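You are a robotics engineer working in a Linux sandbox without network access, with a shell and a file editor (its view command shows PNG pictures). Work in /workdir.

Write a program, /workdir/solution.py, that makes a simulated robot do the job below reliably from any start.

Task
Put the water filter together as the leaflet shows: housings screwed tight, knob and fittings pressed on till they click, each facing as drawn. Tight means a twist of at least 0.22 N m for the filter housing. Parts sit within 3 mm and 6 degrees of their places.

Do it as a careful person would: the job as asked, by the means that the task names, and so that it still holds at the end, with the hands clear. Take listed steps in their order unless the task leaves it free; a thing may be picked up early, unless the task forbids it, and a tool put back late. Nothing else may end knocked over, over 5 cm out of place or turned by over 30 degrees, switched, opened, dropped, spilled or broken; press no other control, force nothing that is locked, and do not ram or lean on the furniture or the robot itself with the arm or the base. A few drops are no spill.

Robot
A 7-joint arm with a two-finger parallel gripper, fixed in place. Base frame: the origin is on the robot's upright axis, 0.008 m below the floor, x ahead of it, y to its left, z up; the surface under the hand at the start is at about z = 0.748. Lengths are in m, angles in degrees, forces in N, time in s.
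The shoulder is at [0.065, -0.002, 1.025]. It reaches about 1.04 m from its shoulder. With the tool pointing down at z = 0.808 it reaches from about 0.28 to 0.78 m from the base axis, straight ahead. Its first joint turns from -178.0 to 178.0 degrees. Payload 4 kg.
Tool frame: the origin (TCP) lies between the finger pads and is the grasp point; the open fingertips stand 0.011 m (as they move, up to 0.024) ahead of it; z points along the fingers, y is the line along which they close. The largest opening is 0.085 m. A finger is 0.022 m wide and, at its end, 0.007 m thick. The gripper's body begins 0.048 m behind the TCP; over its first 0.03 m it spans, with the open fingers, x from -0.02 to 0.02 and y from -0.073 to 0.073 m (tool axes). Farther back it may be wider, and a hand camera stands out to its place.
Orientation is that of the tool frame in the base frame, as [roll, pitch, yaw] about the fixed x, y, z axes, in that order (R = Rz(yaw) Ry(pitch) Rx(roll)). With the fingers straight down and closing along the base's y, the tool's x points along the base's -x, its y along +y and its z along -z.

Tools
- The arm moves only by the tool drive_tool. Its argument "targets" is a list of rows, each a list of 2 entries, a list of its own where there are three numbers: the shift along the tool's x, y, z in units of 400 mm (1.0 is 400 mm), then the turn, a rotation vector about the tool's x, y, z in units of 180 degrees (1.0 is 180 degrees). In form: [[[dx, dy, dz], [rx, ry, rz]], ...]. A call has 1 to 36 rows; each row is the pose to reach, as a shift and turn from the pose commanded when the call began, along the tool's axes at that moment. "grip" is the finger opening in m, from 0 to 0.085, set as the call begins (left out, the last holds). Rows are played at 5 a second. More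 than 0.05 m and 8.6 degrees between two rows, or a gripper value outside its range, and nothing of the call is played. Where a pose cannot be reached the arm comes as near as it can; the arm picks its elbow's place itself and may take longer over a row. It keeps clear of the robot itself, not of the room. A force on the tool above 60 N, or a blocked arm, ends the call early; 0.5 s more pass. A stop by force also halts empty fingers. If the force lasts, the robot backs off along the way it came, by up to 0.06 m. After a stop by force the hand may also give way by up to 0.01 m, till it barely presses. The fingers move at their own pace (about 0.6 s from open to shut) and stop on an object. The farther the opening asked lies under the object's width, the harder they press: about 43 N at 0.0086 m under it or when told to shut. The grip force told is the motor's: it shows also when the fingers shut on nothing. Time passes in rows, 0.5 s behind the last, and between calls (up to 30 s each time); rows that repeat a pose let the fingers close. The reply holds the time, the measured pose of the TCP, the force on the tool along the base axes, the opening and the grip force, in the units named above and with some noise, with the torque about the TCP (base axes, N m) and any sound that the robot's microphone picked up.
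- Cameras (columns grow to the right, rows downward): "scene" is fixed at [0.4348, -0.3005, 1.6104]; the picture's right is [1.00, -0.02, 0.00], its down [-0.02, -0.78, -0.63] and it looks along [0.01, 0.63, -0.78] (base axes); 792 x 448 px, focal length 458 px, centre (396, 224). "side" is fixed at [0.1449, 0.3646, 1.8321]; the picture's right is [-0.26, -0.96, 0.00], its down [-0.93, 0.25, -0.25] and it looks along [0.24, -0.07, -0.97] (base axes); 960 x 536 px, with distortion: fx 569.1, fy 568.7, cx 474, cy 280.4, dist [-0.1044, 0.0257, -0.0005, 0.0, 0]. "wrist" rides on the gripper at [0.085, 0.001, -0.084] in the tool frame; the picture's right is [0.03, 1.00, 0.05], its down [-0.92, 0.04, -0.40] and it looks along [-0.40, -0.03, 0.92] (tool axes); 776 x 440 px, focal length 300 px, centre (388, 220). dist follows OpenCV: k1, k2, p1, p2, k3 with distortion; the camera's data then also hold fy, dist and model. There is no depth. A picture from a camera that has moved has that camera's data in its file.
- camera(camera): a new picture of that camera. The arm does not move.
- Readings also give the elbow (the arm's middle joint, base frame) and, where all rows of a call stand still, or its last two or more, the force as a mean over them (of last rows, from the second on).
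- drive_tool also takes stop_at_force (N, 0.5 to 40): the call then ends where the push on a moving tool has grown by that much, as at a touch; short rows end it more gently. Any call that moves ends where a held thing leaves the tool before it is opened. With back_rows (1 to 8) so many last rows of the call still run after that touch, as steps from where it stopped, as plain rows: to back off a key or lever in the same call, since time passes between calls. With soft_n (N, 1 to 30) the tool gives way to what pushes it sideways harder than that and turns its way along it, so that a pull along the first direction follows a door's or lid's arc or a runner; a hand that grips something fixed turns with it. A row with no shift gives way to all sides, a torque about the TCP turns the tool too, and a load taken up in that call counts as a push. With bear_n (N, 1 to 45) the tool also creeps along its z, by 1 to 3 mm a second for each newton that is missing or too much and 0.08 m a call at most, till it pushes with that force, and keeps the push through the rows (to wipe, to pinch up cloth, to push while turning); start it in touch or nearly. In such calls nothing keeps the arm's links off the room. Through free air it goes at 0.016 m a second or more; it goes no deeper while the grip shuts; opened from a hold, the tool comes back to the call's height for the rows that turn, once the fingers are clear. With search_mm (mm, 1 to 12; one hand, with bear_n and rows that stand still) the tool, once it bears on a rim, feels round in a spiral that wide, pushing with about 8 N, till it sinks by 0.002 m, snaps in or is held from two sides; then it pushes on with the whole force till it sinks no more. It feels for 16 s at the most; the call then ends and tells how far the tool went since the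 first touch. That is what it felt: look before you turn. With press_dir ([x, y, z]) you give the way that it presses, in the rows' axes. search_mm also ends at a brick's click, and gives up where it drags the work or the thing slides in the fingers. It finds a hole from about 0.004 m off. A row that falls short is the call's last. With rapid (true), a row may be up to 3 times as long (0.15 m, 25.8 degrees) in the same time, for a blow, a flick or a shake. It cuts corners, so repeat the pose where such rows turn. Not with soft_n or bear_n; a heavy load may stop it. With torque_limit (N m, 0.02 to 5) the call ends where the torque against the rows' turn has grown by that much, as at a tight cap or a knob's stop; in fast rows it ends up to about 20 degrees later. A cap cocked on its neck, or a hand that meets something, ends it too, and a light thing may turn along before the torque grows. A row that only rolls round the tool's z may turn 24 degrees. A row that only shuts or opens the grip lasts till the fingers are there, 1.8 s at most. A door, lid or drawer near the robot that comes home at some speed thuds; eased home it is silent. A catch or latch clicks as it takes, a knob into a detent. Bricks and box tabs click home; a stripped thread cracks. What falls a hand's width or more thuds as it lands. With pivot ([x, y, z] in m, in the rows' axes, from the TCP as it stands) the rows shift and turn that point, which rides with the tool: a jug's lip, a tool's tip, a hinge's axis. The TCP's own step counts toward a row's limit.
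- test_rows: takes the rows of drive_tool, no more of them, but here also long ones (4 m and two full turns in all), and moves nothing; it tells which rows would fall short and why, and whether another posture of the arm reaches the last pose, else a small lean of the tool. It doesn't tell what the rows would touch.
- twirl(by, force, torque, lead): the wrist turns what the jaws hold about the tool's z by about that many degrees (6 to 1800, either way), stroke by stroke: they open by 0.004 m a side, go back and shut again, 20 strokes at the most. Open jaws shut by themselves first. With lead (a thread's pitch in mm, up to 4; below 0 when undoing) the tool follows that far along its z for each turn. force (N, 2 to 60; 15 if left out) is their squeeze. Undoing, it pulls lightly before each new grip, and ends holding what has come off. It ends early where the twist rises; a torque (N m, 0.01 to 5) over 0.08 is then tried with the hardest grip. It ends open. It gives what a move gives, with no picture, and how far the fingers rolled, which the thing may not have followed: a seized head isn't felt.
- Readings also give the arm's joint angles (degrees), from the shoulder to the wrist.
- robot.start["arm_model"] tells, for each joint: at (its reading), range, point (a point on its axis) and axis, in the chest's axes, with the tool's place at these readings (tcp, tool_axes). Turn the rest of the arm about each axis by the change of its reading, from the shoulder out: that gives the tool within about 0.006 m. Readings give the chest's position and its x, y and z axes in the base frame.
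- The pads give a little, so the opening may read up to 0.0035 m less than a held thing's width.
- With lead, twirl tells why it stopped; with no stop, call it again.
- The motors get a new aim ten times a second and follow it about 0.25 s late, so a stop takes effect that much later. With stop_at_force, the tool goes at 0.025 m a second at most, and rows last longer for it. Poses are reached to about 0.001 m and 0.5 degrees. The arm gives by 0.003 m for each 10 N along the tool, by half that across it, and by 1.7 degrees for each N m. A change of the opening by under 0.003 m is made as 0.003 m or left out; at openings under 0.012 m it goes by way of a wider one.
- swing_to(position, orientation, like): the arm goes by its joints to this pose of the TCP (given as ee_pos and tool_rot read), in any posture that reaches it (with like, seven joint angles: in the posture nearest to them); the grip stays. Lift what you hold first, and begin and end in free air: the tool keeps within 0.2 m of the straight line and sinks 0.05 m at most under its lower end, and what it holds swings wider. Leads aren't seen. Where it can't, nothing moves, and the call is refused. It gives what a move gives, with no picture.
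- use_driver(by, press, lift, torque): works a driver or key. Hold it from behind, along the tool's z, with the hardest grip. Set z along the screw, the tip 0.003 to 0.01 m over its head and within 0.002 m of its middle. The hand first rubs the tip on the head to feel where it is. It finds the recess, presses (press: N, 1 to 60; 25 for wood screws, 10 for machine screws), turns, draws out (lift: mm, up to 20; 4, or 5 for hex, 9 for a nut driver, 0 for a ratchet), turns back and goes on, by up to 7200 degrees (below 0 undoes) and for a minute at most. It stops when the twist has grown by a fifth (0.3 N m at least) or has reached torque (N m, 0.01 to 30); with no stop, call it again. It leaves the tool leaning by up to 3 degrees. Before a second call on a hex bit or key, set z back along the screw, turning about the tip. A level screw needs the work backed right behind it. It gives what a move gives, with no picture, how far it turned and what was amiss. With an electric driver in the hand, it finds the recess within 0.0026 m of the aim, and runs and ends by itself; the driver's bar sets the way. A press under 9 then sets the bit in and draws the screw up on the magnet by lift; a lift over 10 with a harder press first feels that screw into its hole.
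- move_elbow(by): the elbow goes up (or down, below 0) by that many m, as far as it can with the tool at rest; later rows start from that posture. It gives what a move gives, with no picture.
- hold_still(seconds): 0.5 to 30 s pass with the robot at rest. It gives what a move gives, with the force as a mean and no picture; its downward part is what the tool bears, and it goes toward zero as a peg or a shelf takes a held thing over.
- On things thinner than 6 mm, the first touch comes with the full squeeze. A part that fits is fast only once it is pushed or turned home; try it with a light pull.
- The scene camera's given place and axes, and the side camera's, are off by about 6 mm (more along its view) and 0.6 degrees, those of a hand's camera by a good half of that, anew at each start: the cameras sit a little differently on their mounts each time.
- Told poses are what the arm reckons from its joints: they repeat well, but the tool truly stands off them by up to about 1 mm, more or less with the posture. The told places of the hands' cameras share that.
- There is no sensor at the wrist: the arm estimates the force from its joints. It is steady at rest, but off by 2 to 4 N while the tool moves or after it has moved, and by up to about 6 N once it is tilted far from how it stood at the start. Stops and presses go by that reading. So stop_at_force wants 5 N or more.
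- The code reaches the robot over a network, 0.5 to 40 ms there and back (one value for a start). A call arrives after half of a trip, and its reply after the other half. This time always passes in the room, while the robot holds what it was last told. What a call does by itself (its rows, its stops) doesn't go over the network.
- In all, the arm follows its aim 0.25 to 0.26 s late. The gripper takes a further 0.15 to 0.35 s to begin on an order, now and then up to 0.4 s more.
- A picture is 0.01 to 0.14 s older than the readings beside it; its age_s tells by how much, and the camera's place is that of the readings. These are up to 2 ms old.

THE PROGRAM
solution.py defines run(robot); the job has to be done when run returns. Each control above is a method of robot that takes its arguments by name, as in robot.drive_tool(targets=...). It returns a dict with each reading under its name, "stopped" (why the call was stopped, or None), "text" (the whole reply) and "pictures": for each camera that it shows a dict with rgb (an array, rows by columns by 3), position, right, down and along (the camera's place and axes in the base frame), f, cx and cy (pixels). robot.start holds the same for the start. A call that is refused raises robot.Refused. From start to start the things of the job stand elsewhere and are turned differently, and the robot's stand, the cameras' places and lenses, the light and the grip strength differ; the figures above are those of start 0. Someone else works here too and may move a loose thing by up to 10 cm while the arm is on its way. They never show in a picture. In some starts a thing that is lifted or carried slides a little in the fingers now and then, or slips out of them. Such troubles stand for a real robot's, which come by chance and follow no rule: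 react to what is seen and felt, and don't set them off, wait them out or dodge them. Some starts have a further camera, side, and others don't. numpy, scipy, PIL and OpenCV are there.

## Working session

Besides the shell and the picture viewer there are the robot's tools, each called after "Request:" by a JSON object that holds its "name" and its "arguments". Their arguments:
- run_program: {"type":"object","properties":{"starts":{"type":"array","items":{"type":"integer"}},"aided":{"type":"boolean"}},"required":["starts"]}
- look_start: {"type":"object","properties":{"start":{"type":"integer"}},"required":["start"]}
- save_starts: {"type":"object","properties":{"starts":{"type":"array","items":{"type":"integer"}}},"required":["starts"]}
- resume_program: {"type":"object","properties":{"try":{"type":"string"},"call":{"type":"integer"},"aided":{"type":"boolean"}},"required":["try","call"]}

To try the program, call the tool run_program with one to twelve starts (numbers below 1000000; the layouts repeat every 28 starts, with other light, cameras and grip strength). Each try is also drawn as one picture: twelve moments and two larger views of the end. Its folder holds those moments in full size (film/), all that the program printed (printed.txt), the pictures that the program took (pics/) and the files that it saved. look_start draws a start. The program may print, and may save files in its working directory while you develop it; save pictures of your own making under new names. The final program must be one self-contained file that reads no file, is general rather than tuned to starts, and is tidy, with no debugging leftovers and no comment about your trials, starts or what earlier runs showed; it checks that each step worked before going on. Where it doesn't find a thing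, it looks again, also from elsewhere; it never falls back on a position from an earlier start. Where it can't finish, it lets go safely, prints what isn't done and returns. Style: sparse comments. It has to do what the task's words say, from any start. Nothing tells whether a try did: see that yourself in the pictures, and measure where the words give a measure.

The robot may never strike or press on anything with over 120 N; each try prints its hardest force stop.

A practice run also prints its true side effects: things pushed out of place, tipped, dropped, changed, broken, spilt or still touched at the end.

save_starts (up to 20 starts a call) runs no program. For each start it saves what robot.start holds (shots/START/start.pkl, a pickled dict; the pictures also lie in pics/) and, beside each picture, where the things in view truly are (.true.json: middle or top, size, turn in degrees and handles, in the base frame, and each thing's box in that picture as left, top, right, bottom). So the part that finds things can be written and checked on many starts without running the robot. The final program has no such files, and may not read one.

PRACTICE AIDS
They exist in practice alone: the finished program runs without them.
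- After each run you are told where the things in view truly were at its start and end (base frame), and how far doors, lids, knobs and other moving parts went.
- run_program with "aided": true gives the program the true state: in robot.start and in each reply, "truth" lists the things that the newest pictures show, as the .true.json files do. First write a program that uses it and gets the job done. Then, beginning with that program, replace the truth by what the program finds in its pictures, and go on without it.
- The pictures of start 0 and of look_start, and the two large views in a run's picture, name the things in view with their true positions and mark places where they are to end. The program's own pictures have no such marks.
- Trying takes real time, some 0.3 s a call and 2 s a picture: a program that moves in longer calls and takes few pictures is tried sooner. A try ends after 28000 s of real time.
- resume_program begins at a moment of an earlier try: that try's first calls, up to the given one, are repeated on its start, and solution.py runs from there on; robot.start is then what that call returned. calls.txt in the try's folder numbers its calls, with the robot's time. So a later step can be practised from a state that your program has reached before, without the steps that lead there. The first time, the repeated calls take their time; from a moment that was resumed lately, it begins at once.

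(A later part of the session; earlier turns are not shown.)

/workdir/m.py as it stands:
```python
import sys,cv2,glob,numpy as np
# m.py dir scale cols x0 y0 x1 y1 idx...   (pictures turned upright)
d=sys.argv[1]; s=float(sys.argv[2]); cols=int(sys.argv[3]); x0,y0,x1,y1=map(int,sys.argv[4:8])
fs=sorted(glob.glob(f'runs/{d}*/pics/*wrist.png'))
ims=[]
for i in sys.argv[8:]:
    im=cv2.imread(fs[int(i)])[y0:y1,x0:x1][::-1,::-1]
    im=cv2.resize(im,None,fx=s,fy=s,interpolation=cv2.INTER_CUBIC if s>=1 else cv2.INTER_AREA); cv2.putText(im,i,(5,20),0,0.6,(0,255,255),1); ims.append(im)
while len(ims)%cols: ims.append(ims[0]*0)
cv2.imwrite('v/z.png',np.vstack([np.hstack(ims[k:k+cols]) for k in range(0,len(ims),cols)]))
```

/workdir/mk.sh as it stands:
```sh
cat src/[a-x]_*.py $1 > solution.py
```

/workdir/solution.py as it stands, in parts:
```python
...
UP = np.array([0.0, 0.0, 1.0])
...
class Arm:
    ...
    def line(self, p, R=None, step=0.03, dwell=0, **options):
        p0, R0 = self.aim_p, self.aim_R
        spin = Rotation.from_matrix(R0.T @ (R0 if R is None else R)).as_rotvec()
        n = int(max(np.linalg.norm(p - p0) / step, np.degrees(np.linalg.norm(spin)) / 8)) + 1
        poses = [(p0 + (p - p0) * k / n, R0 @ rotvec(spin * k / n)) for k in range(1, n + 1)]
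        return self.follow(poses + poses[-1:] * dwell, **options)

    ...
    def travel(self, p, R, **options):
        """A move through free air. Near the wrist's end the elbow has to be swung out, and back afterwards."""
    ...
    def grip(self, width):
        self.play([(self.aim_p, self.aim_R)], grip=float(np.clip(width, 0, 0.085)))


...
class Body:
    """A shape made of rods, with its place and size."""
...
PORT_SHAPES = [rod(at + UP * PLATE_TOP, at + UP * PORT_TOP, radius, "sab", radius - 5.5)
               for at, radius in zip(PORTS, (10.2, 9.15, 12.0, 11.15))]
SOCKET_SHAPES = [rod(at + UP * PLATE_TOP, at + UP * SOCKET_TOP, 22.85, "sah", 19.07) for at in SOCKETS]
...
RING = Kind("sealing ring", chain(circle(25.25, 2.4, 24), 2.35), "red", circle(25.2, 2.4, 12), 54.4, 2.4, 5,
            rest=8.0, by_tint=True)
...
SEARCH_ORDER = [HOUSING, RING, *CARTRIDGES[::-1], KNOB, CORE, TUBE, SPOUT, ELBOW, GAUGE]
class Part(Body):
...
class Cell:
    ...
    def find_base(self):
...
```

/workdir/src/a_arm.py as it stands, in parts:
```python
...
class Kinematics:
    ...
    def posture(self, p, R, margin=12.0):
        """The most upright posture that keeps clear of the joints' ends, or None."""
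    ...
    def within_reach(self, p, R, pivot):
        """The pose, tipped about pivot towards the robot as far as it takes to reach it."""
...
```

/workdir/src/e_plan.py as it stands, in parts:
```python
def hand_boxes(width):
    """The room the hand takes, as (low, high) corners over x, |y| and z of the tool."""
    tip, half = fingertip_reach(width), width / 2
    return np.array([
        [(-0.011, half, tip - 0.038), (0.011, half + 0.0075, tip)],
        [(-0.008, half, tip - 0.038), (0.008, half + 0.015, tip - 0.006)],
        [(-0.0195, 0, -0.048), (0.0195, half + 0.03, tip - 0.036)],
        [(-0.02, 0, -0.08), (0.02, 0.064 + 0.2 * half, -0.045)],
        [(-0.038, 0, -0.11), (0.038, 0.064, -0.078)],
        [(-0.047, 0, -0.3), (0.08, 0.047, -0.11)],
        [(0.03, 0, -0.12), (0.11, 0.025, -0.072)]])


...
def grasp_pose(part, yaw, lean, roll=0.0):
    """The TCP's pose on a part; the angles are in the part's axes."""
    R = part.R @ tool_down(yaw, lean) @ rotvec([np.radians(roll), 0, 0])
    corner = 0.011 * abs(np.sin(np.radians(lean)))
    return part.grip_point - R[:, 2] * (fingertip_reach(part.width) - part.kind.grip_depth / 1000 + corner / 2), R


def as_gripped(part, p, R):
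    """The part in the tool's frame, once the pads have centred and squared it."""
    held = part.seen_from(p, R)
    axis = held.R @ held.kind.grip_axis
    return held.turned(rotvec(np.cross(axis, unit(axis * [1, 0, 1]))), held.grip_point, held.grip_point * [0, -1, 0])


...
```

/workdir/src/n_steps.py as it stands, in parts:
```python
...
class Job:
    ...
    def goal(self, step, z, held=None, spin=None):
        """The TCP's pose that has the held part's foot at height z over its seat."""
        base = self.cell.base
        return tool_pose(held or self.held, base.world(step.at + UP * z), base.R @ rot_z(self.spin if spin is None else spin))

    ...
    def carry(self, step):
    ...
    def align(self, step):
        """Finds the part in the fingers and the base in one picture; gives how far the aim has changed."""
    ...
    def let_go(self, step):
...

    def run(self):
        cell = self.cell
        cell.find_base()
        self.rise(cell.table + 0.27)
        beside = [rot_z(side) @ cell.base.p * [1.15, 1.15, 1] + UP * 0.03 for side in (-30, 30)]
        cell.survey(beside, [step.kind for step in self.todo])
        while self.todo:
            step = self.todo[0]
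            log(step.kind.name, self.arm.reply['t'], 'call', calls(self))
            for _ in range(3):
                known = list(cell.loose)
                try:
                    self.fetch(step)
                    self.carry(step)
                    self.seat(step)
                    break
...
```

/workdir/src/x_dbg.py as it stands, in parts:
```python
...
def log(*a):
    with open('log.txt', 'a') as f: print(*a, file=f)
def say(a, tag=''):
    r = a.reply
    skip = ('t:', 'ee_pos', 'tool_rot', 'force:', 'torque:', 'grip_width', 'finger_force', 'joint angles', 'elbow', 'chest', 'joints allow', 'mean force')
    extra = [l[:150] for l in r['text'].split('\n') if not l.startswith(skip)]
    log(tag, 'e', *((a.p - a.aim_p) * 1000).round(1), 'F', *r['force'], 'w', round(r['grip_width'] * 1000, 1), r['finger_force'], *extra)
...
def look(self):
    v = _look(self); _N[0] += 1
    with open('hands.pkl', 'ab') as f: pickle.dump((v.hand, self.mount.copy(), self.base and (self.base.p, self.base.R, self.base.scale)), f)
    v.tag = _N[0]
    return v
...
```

```bash
cd /workdir && sed -n 3,44p runs/007_start0/log.txt | grep -v -E "fit|inhand|base|lift" | cut -c1-110; python m.py 008 1.5 4 260 160 520 440 16 17 21 26 33 34 48 52
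```

```text
    grip e [-1.4, 2.6, 7.6] F [-1.3, 0.1, 7.3] Tz -0.18 w 0.0248 42.5
    45 e [0.5, 0.2, 5.7] F [-3.3, -3.2, 9.0] Tz -0.11 w 0.0248 42.8
    42 e [0.7, 0.2, 8.6] F [-3.4, -4.6, 13.4] Tz -0.07 w 0.0248 43.0
    40 e [0.9, 0.0, 10.7] F [-4.2, -5.4, 16.4] Tz -0.05 w 0.0248 42.4
    38 e [2.2, -0.1, 12.1] F [-3.0, -5.4, 17.5] Tz 0.03 w 0.0248 42.9
    34 e [2.2, 0.0, 16.1] F [-4.9, -7.2, 24.5] Tz 0.0 w 0.0248 42.8
    31 e [2.3, 0.0, 19.1] F [-5.7, -8.7, 28.1] Tz 0.22 w 0.0248 42.7
    relax e [1.1, -0.3, 0.4] F [1.9, 0.3, 0.1] Tz -0.16 w 0.0248 43.4
  truth sealing ring [-83.   29.4  39.1] 151.0 20 [0.054, 0.054, 0.005] [24.9 52.9]
core tube
    grip e [0.2, -0.2, -0.1] F [0.8, 1.1, -0.1] Tz -0.04 w 0.0141 42.9
    43 e [0.3, 0.5, -0.2] F [-0.7, -0.9, 0.2] Tz 0.01 w 0.0141 43.2
    40 e [0.1, 0.1, -0.1] F [0.0, -0.6, -0.5] Tz -0.09 w 0.0141 42.5
    36 e [-0.2, 0.4, -0.4] F [0.3, 0.3, -0.7] Tz -0.04 w 0.0141 42.5
    30 e [0.1, 0.6, 0.1] F [-0.9, -0.6, -0.2] Tz 0.02 w 0.0141 42.5
    28 e [-0.0, 0.4, 0.3] F [-0.7, 0.1, -0.9] Tz -0.01 w 0.0141 43.1
    26 e [-0.1, 0.4, 1.2] F [-1.0, 0.2, 1.7] Tz -0.02 w 0.0141 42.6
    relax e [-0.1, 0.3, 0.0] F [-0.8, 0.4, 0.2] Tz -0.02 w 0.0141 42.6
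  truth core tube [-82.3  29.1  84.2] 27.0 0 [0.015, 0.015, 0.114] [ 26.9 140.9]
white cartridge
    grip e [-0.2, -0.1, -0.1] F [1.2, -1.0, -1.5] Tz 0.14 w 0.0337 43.0
    143 e [0.0, 0.1, -0.1] F [1.0, -0.5, -1.8] Tz 0.0 w 0.0337 42.4
    139 e [0.2, 0.3, 0.2] F [1.7, -0.7, -0.8] Tz -0.01 w 0.0337 42.8
    130 e [0.1, -0.2, -0.0] F [1.4, -0.4, 0.1] Tz 0.13 w 0.0337 42.6
    45 e [0.2, 0.7, 1.2] F [1.8, -1.7, 1.0] Tz 0.07 w 0.0337 42.5
    38 e [0.4, 0.9, 8.2] F [-1.0, -3.7, 11.1] Tz 0.04 w 0.0337 42.8
    29 e [0.8, 0.9, 17.1] F [-2.5, -5.5, 23.8] Tz 0.04 w 0.0337 42.2
    26 e [1.3, 1.4, 19.7] F [-2.8, -6.3, 27.7] Tz 0.04 w 0.0337 43.0
    relax e [0.4, 0.3, 0.3] F [1.8, -1.0, 0.9] Tz -0.04 w 0.0337 42.6
  truth white sediment cartridge [-82.2  29.5  79.2] -42.0 0 [0.035, 0.035, 0.103] [ 26.9 129.9]
```

View /workdir/v/z.png

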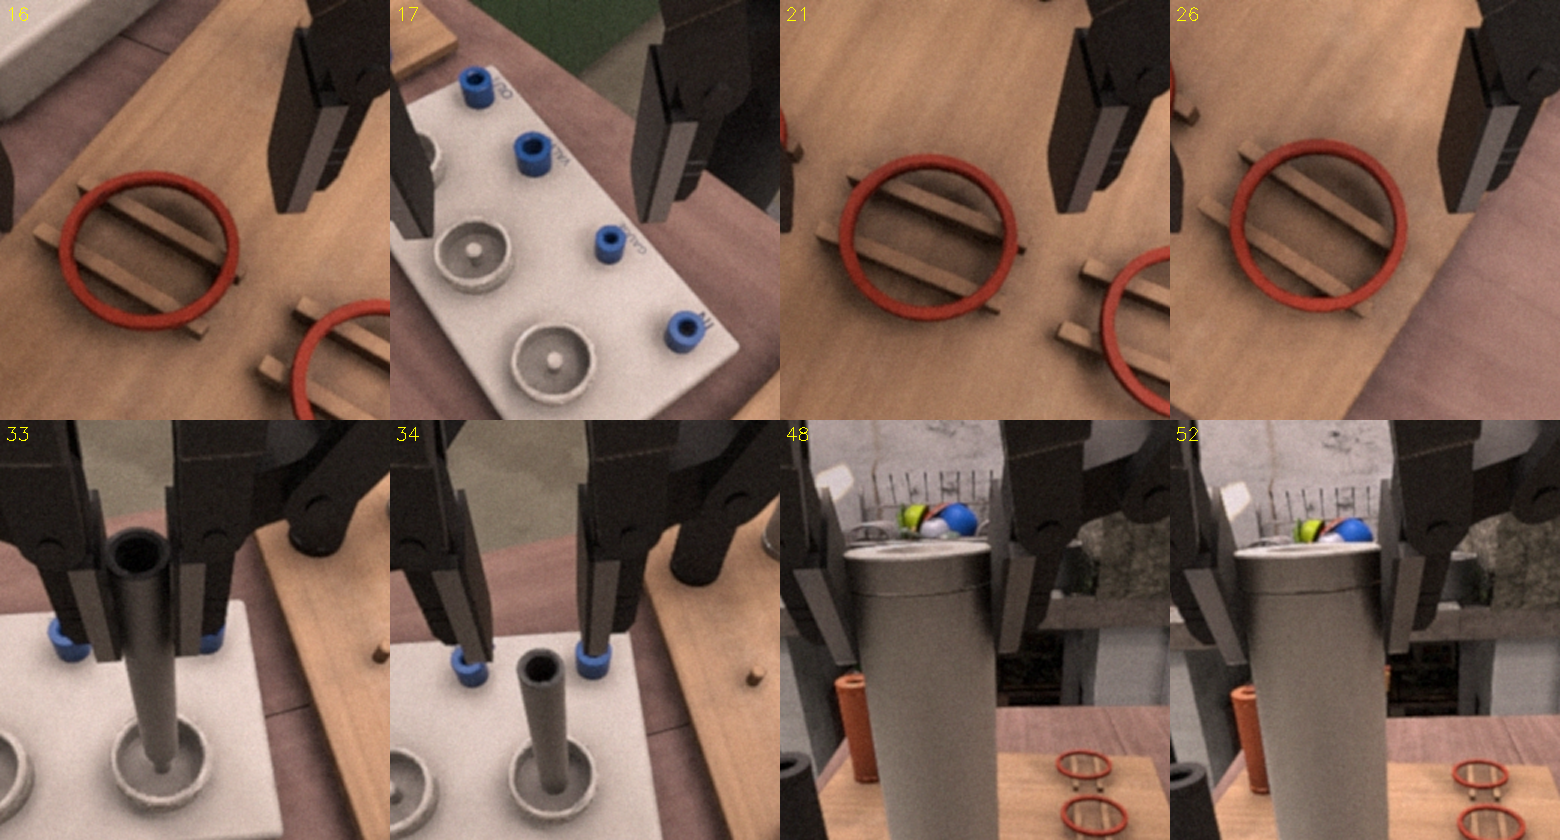

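```bash
cd /workdir && cat >> src/x_dbg.py <<'E'
def restore(job, blob):
    import base64
    s = pickle.loads(base64.b64decode(blob)); c = job.cell; K = {k.name: k for k in SEARCH_ORDER}
    c.mount[:] = s['mount']; c.base = Body(PORT_SHAPES + SOCKET_SHAPES, *s['base']); c.table = c.base.p[2]; c.white = s['white']
    c.loose, c.fitted = ([Part(K[n], p, R, c.base.scale) for n, p, R in s[k]] for k in ('loose', 'fitted'))
    job.todo = job.todo[-s['todo']:]
E
cat > rs.py <<'E'
# rs.py run call [extra.py] : builds solution.py that resumes from the saved state
import sys,base64,subprocess,glob
d=glob.glob(f'runs/{sys.argv[1]}')[0]
subprocess.run(['sh','mk.sh'])
s=open('solution.py').read()
s+='\nBLOB=%r\n_C[0]=%s\nJob.begin=lambda job: restore(job,BLOB)\n'%(base64.b64encode(open(f'{d}/state{sys.argv[2]}.pkl','rb').read()),sys.argv[2])
if len(sys.argv)>3: s+=open(sys.argv[3]).read()
open('solution.py','w').write(s)
E
python - <<'E'
def sub(f,a,b):
    s=open(f).read(); assert s.count(a)==1,(f,a,s.count(a)); open(f,'w').write(s.replace(a,b))
sub('src/n_steps.py','''    def run(self):
        cell = self.cell
        cell.find_base()''','''    def begin(self):
        cell = self.cell
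        cell.find_base()''')
sub('src/n_steps.py','''        while self.todo:
''','''
    def run(self):
        cell = self.cell
        self.begin()
        while self.todo:
''')
sub('src/e_plan.py','[(-0.0195, 0, -0.048)','[(-0.0195, min(half, 0.018), -0.048)')
open('ed.py','w').write('''def sub(f,a,b):
    f='/workdir/src/'+f+'.py'; s=open(f).read(); assert s.count(a)==1,(f,a,s.count(a)); open(f,'w').write(s.replace(a,b))
def between(f,a,z,b):
    f='/workdir/src/'+f+'.py'; s=open(f).read(); assert s.count(a)==1,(f,a,s.count(a)); i=s.index(a); j=s.index(z,i+1) if z else len(s); open(f,'w').write(s[:i]+b+s[j:])
''')
E
cat > e4.py <<'E'
def _run(robot):
    j=Job(robot); j.begin(); c=j.cell; a=j.arm; step=j.todo[0]
    part=[p for p in c.loose if p.kind is RING and p.p[0]>.39][0]; part.p+=[.0007,.001,0]
    p,R=grasp_pose(part,125,0)
    a.travel(p+UP*.2,R,grip=.068); a.line(p+UP*.03); a.line(p,stop_at_force=8)
    for w in (56,54,52,50,47,42):
        a.grip(.064); a.grip(w/1000); say(a,w)
    a.grip(.064); a.grip(.053); j.held=as_gripped(part,a.p,a.R); a.line(p+UP*.02,step=.005); say(a,'lift')
    j.carry(step); a.line(*j.goal(step,48),step=.015,dwell=1); j.align(step)
    for z in (45,42,40,38,34,31):
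        a.line(*j.goal(step,z),step=.002,dwell=1); say(a,z)
    c.look(); j.let_go(step)
E
python rs.py 008_start1 38 e4.py; sed -n 37,39p runs/008_start1/calls.txt | cut -c1-80
```

```text
37 64.0 s drive_tool
38 64.0 s camera
39 84.0 s drive_tool
```

Request:
{"name": "resume_program", "arguments": {"try": "008_start1", "call": 38, "aided": true}}

```text
start 1: the program ran to its end; ended at 106 s after 33 calls; force stops 0; side effects: none; picture: runs/009_start1/film.png
truly, at the start (base frame, m): filter base middle [0.426, 0.369, 0.768], turned -65.0 degrees; sealing ring middle [0.312, 0.759, 0.77], turned -146.0 degrees; core tube middle [0.203, 0.686, 0.819], turned -102.0 degrees; white sediment cartridge middle [0.187, 0.55, 0.813], turned 148.0 degrees; sealing ring middle [0.361, 0.687, 0.77], turned -133.0 degrees; core tube middle [0.239, 0.619, 0.819], turned 176.0 degrees; black carbon cartridge middle [0.231, 0.494, 0.813], turned 46.0 degrees; sealing ring middle [0.403, 0.615, 0.77], turned -163.0 degrees; core tube middle [0.298, 0.569, 0.819], turned -37.0 degrees; orange ceramic cartridge middle [0.136, 0.625, 0.813], turned 130.0 degrees; valve core middle [0.666, 0.141, 0.782], turned 30.0 degrees; filter housing middle [0.528, 0.177, 0.82], turned 151.0 degrees; filter housing middle [0.554, 0.066, 0.82], turned 31.0 degrees; filter housing middle [0.617, 0.016, 0.82], turned -75.0 degrees; hose elbow middle [0.624, 0.213, 0.785], turned -155.0 degrees; pressure gauge middle [0.712, 0.269, 0.794], turned -125.0 degrees
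truly, at the end (base frame, m): filter base middle [0.426, 0.369, 0.768], turned -65.0 degrees; sealing ring middle [0.312, 0.759, 0.77], turned -146.0 degrees; core tube middle [0.203, 0.686, 0.819], turned -102.0 degrees; white sediment cartridge middle [0.187, 0.55, 0.813], turned 148.0 degrees; sealing ring middle [0.361, 0.687, 0.77], turned -133.0 degrees; core tube middle [0.239, 0.619, 0.819], turned 176.0 degrees; black carbon cartridge middle [0.231, 0.494, 0.813], turned 46.0 degrees; sealing ring middle [0.403, 0.613, 0.77], turned -163.0 degrees; core tube middle [0.298, 0.569, 0.819], turned -37.0 degrees; orange ceramic cartridge middle [0.136, 0.625, 0.813], turned 130.0 degrees; valve core middle [0.666, 0.141, 0.782], turned 30.0 degrees; filter housing middle [0.528, 0.177, 0.82], turned 151.0 degrees; filter housing middle [0.554, 0.066, 0.82], turned 31.0 degrees; filter housing middle [0.617, 0.016, 0.82], turned -75.0 degrees; hose elbow middle [0.624, 0.213, 0.785], turned -155.0 degrees; pressure gauge middle [0.712, 0.269, 0.794], turned -125.0 degrees
```

```bash
cd /workdir && ls runs | tail -1; cat runs/009*/log.txt; ls runs/009*/pics | head -20
```

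```text
009_start1
56 e 1.2 0.1 3.1 F 0.7 1.6 4.3 w 56.4 0.5
54 e 1.3 0.1 3.5 F -0.2 1.3 0.7 w 54.9 1.2
52 e 1.1 0.1 4.0 F 1.0 2.2 1.4 w 52.0 0.2
50 e 1.6 0.5 4.3 F 0.8 3.6 2.4 w 50.4 0.7
47 e 0.8 0.5 4.8 F -1.6 1.8 1.6 w 47.6 1.1
42 e 1.3 1.3 5.8 F -0.9 2.9 1.6 w 42.4 1.9
lift e 0.6 -0.8 0.7 F -0.4 1.6 -2.4 w 53.2 0.0
     held 0.1,0.0,0.0/-0.0,-0.0,-0.0 0.02 8.3,-0.0,4.6/-0.0,-1.1,0.0 0.07
   base 1 -0.2,0.4,0.0/0.0,0.0,0.1 0.84 [13.5 38.3]
     held 0.0,0.0,-0.0/-0.0,0.0,-0.0 0.0 0.5,-0.0,9.8/0.0,11.1,-0.0 0.0
   base 2 0.6,0.4,0.0/0.0,0.0,0.2 0.82 [12.5 40. ]
45 e 0.2 -0.9 0.6 F 3.0 3.0 -1.0 w 53.2 0.1
42 e 0.6 -0.6 0.3 F 1.7 2.5 -1.9 w 53.2 0.0
40 e 0.9 -0.6 0.7 F 1.3 1.9 -2.8 w 53.2 0.1
38 e 0.8 -0.6 0.8 F 1.1 2.6 -2.7 w 53.2 0.0
34 e 0.8 -0.7 1.2 F -0.6 1.8 -2.8 w 53.2 0.0
31 e 0.8 -0.9 0.9 F 0.0 2.1 -3.2 w 53.2 0.0
   check 4 0.0,0.0,0.0/0.0,0.0,0.0 0.0
   truth [-223.    81.5] yaw -98.2 tilt 0 [21.7 26.6]
049_wrist.json
049_wrist.png
074_wrist.json
074_wrist.png
076_wrist.json
076_wrist.png
084_wrist.json
084_wrist.png
088_wrist.json
088_wrist.png
```

```bash
cd /workdir && cat > e4.py <<'E'
def _run(robot):
    j=Job(robot); j.begin(); c=j.cell; a=j.arm; step=j.todo[0]
    part=[p for p in c.loose if p.kind is RING and p.p[0]>.39][0]; part.p+=[.0007,.001,0]
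    p,R=grasp_pose(part,122,0); log(p,part.p)
    a.travel(p+UP*.2,R,grip=.068); a.line(p+UP*.03)
    for z in (8,5,2,0,-2):
        a.line(p+UP*z/1000,step=.003,dwell=1); say(a,z)
    a.line(p); c.look()
    for w in (60,54,47,40):
        a.grip(w/1000); say(a,w); c.look()
    a.line(p+UP*.02,step=.005); say(a,'lift'); c.look()
    for w in (44,48,52,55):
        a.grip(w/1000); say(a,w); c.look()
E
python rs.py 008_start1 38 e4.py
```

```text
(no output)
```

Request:
{"name": "resume_program", "arguments": {"try": "008_start1", "call": 38}}

```text
start 1: the program ran to its end; ended at 86 s after 26 calls; force stops 0; side effects: the hand isn't clear of wf seal2; picture: runs/010_start1/film.png
truly, at the start (base frame, m): filter base middle [0.426, 0.369, 0.768], turned -65.0 degrees; sealing ring middle [0.312, 0.759, 0.77], turned -146.0 degrees; core tube middle [0.203, 0.686, 0.819], turned -102.0 degrees; white sediment cartridge middle [0.187, 0.55, 0.813], turned 148.0 degrees; sealing ring middle [0.361, 0.687, 0.77], turned -133.0 degrees; core tube middle [0.239, 0.619, 0.819], turned 176.0 degrees; black carbon cartridge middle [0.231, 0.494, 0.813], turned 46.0 degrees; sealing ring middle [0.403, 0.615, 0.77], turned -163.0 degrees; core tube middle [0.298, 0.569, 0.819], turned -37.0 degrees; orange ceramic cartridge middle [0.136, 0.625, 0.813], turned 130.0 degrees; valve core middle [0.666, 0.141, 0.782], turned 30.0 degrees; filter housing middle [0.528, 0.177, 0.82], turned 151.0 degrees; filter housing middle [0.554, 0.066, 0.82], turned 31.0 degrees; filter housing middle [0.617, 0.016, 0.82], turned -75.0 degrees; hose elbow middle [0.624, 0.213, 0.785], turned -155.0 degrees; pressure gauge middle [0.712, 0.269, 0.794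], turned -125.0 degrees
truly, at the end (base frame, m): filter base middle [0.426, 0.369, 0.768], turned -65.0 degrees; sealing ring middle [0.312, 0.759, 0.77], turned -146.0 degrees; core tube middle [0.203, 0.686, 0.819], turned -102.0 degrees; white sediment cartridge middle [0.187, 0.55, 0.813], turned 148.0 degrees; sealing ring middle [0.361, 0.687, 0.77], turned -133.0 degrees; core tube middle [0.239, 0.619, 0.819], turned 176.0 degrees; black carbon cartridge middle [0.231, 0.494, 0.813], turned 46.0 degrees; sealing ring middle [0.403, 0.615, 0.77], turned -162.0 degrees; core tube middle [0.298, 0.569, 0.819], turned -37.0 degrees; orange ceramic cartridge middle [0.136, 0.625, 0.813], turned 130.0 degrees; valve core middle [0.666, 0.141, 0.782], turned 30.0 degrees; filter housing middle [0.528, 0.177, 0.82], turned 151.0 degrees; filter housing middle [0.554, 0.066, 0.82], turned 31.0 degrees; filter housing middle [0.617, 0.016, 0.82], turned -75.0 degrees; hose elbow middle [0.624, 0.213, 0.785], turned -155.0 degrees; pressure gauge middle [0.712, 0.269, 0.794], turned -125.0 degrees
```

```bash
cd /workdir && cat runs/010*/log.txt; python m.py 010 1.25 4 240 230 550 440 0 2 3 4 5 6 7 8
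```

```text
[0.40286525 0.61480441 0.7845254 ] [0.40281769 0.61459448 0.76814207]
8 e 0.5 -1.1 0.2 F 0.5 1.1 -0.1 w 85.2 0.1
5 e 0.5 -0.9 -0.1 F 0.6 1.2 1.0 w 85.2 0.2
2 e 0.7 -0.9 -0.0 F 0.6 0.8 0.1 w 85.2 0.2
0 e 0.4 -0.8 -0.0 F 0.5 1.8 0.4 w 85.2 0.1
-2 e 0.6 -0.9 -0.0 F 0.2 1.7 0.5 w 85.2 0.0
60 e 1.2 -0.6 2.2 F 1.4 1.2 1.9 w 60.5 1.1
54 e 0.5 0.6 3.4 F 0.2 1.4 3.3 w 54.9 1.2
47 e 1.0 0.5 5.6 F 0.9 1.9 3.2 w 44.5 2.7
40 e 0.0 0.0 0.0 F 0.0 1.6 -1.4 w 38.0 1.7 stopped in row 1: the held thing left the tool; the commanded pose is now the measured one
lift e 0.2 0.1 -0.8 F -0.8 2.7 -0.4 w 40.4 0.1
44 e 0.2 0.1 -0.8 F -0.8 2.7 -0.2 w 44.5 0.1
48 e 0.2 0.1 -0.8 F -0.9 2.7 -0.2 w 48.8 0.0
52 e 0.2 0.1 -0.8 F -0.9 2.7 -0.1 w 52.8 0.0
55 e 0.2 0.1 -0.8 F -1.0 2.6 -0.1 w 55.6 0.0
```

View /workdir/v/z.png

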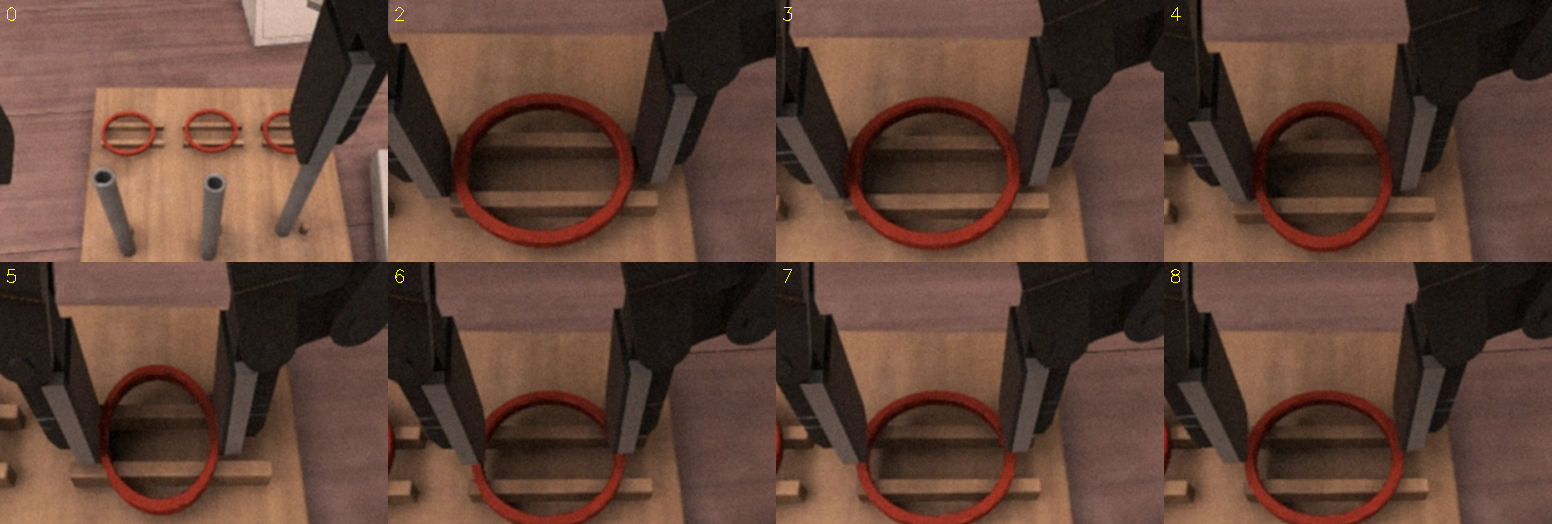

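```bash
cd /workdir && cat > e4.py <<'E'
def _run(robot):
    j=Job(robot); j.begin(); c=j.cell; a=j.arm; step=j.todo[0]
    part=[p for p in c.loose if p.kind is RING and p.p[0]>.39][0]; part.p+=[.0007,.001,0]
    p,R=grasp_pose(part,105,-8); log(j.kin.posture(p,R))
    log(a.travel(*j.kin.within_reach(p+UP*.2,R,p+UP*.2),grip=.068)); a.line(p+UP*.03,R); a.line(p,stop_at_force=8)
    a.grip(.054); say(a,'grip'); c.look(); j.held=as_gripped(part,a.p,a.R); a.line(p+UP*.02,step=.005); say(a,'lift'); c.look()
    j.carry(step); a.line(*j.goal(step,48),step=.015,dwell=1); j.align(step)
    for z in (45,42,40,38,34,31):
        a.line(*j.goal(step,z),step=.002,dwell=1); say(a,z)
        if z in (38,31): c.look()
    j.let_go(step)
E
python rs.py 008_start1 38 e4.py
```

```text
(no output)
```

Request:
{"name": "resume_program", "arguments": {"try": "008_start1", "call": 38}}

```text
start 1: the program ran to its end; ended at 91 s after 24 calls; force stops 0; side effects: none; picture: runs/011_start1/film.png
truly, at the start (base frame, m): filter base middle [0.426, 0.369, 0.768], turned -65.0 degrees; sealing ring middle [0.312, 0.759, 0.77], turned -146.0 degrees; core tube middle [0.203, 0.686, 0.819], turned -102.0 degrees; white sediment cartridge middle [0.187, 0.55, 0.813], turned 148.0 degrees; sealing ring middle [0.361, 0.687, 0.77], turned -133.0 degrees; core tube middle [0.239, 0.619, 0.819], turned 176.0 degrees; black carbon cartridge middle [0.231, 0.494, 0.813], turned 46.0 degrees; sealing ring middle [0.403, 0.615, 0.77], turned -163.0 degrees; core tube middle [0.298, 0.569, 0.819], turned -37.0 degrees; orange ceramic cartridge middle [0.136, 0.625, 0.813], turned 130.0 degrees; valve core middle [0.666, 0.141, 0.782], turned 30.0 degrees;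 filter housing middle [0.528, 0.177, 0.82], turned 151.0 degrees; filter housing middle [0.554, 0.066, 0.82], turned 31.0 degrees; filter housing middle [0.617, 0.016, 0.82], turned -75.0 degrees; hose elbow middle [0.624, 0.213, 0.785], turned -155.0 degrees; pressure gauge middle [0.712, 0.269, 0.794], turned -125.0 degrees
truly, at the end (base frame, m): filter base middle [0.426, 0.369, 0.768], turned -65.0 degrees; sealing ring middle [0.312, 0.759, 0.77], turned -146.0 degrees; core tube middle [0.203, 0.686, 0.819], turned -102.0 degrees; white sediment cartridge middle [0.187, 0.55, 0.813], turned 148.0 degrees; sealing ring middle [0.361, 0.687, 0.77], turned -133.0 degrees; core tube middle [0.239, 0.619, 0.819], turned 176.0 degrees; black carbon cartridge middle [0.231, 0.494, 0.813], turned 46.0 degrees; sealing ring middle [0.403, 0.615, 0.77], turned -163.0 degrees; core tube middle [0.298, 0.569, 0.819], turned -37.0 degrees; orange ceramic cartridge middle [0.136, 0.625, 0.813], turned 130.0 degrees; valve core middle [0.666, 0.141, 0.782], turned 30.0 degrees; filter housing middle [0.528, 0.177, 0.82], turned 151.0 degrees; filter housing middle [0.554, 0.066, 0.82], turned 31.0 degrees; filter housing middle [0.617, 0.016, 0.82], turned -75.0 degrees; hose elbow middle [0.624, 0.213, 0.785], turned -155.0 degrees; pressure gauge middle [0.712, 0.269, 0.794], turned -125.0 degrees
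```

```bash
cd /workdir && cat runs/011*/log.txt; python m.py 011 1.25 4 240 200 550 440 1 2 3 4 5 6 7
```

```text
[58.06815396 65.28741481  0.         44.90517614 -6.38774866 65.40923359
 13.22700543]
True
grip e 0.2 -0.7 -0.1 F -1.2 2.2 -0.5 w 54.3 1.1
lift e 0.6 -0.3 0.7 F -0.4 3.1 -0.8 w 54.0 0.1
     held 1.1,-0.1,0.0/0.0,0.0,0.0 0.07 5.5,0.1,-7.5/-0.0,16.9,0.0 0.04
   base 3 -0.5,0.2,0.0/0.0,0.0,0.1 0.81 [ 8.8 41.3]
     held 0.0,-0.0,0.0/-0.0,-0.0,-0.0 0.0 -1.9,0.0,9.8/0.0,9.9,0.0 0.0
   base 4 1.5,0.9,0.0/0.0,0.0,0.4 0.75 [ 7.1 44.6]
45 e 0.2 -0.4 1.1 F -0.8 3.0 -1.4 w 54.0 0.0
42 e 0.3 -0.5 0.4 F -0.7 2.8 -1.1 w 54.0 0.0
40 e 0.0 -1.2 0.6 F -0.8 2.1 -0.5 w 54.0 0.1
38 e 0.3 -1.0 0.5 F -1.2 2.8 -0.3 w 54.0 0.0
34 e 0.7 -0.6 0.4 F -0.7 2.6 -1.0 w 54.0 0.0
31 e 1.0 -0.7 0.8 F -0.9 1.7 -1.0 w 54.0 0.1
   check 7 0.0,0.0,0.0/0.0,0.0,0.0 0.0
```

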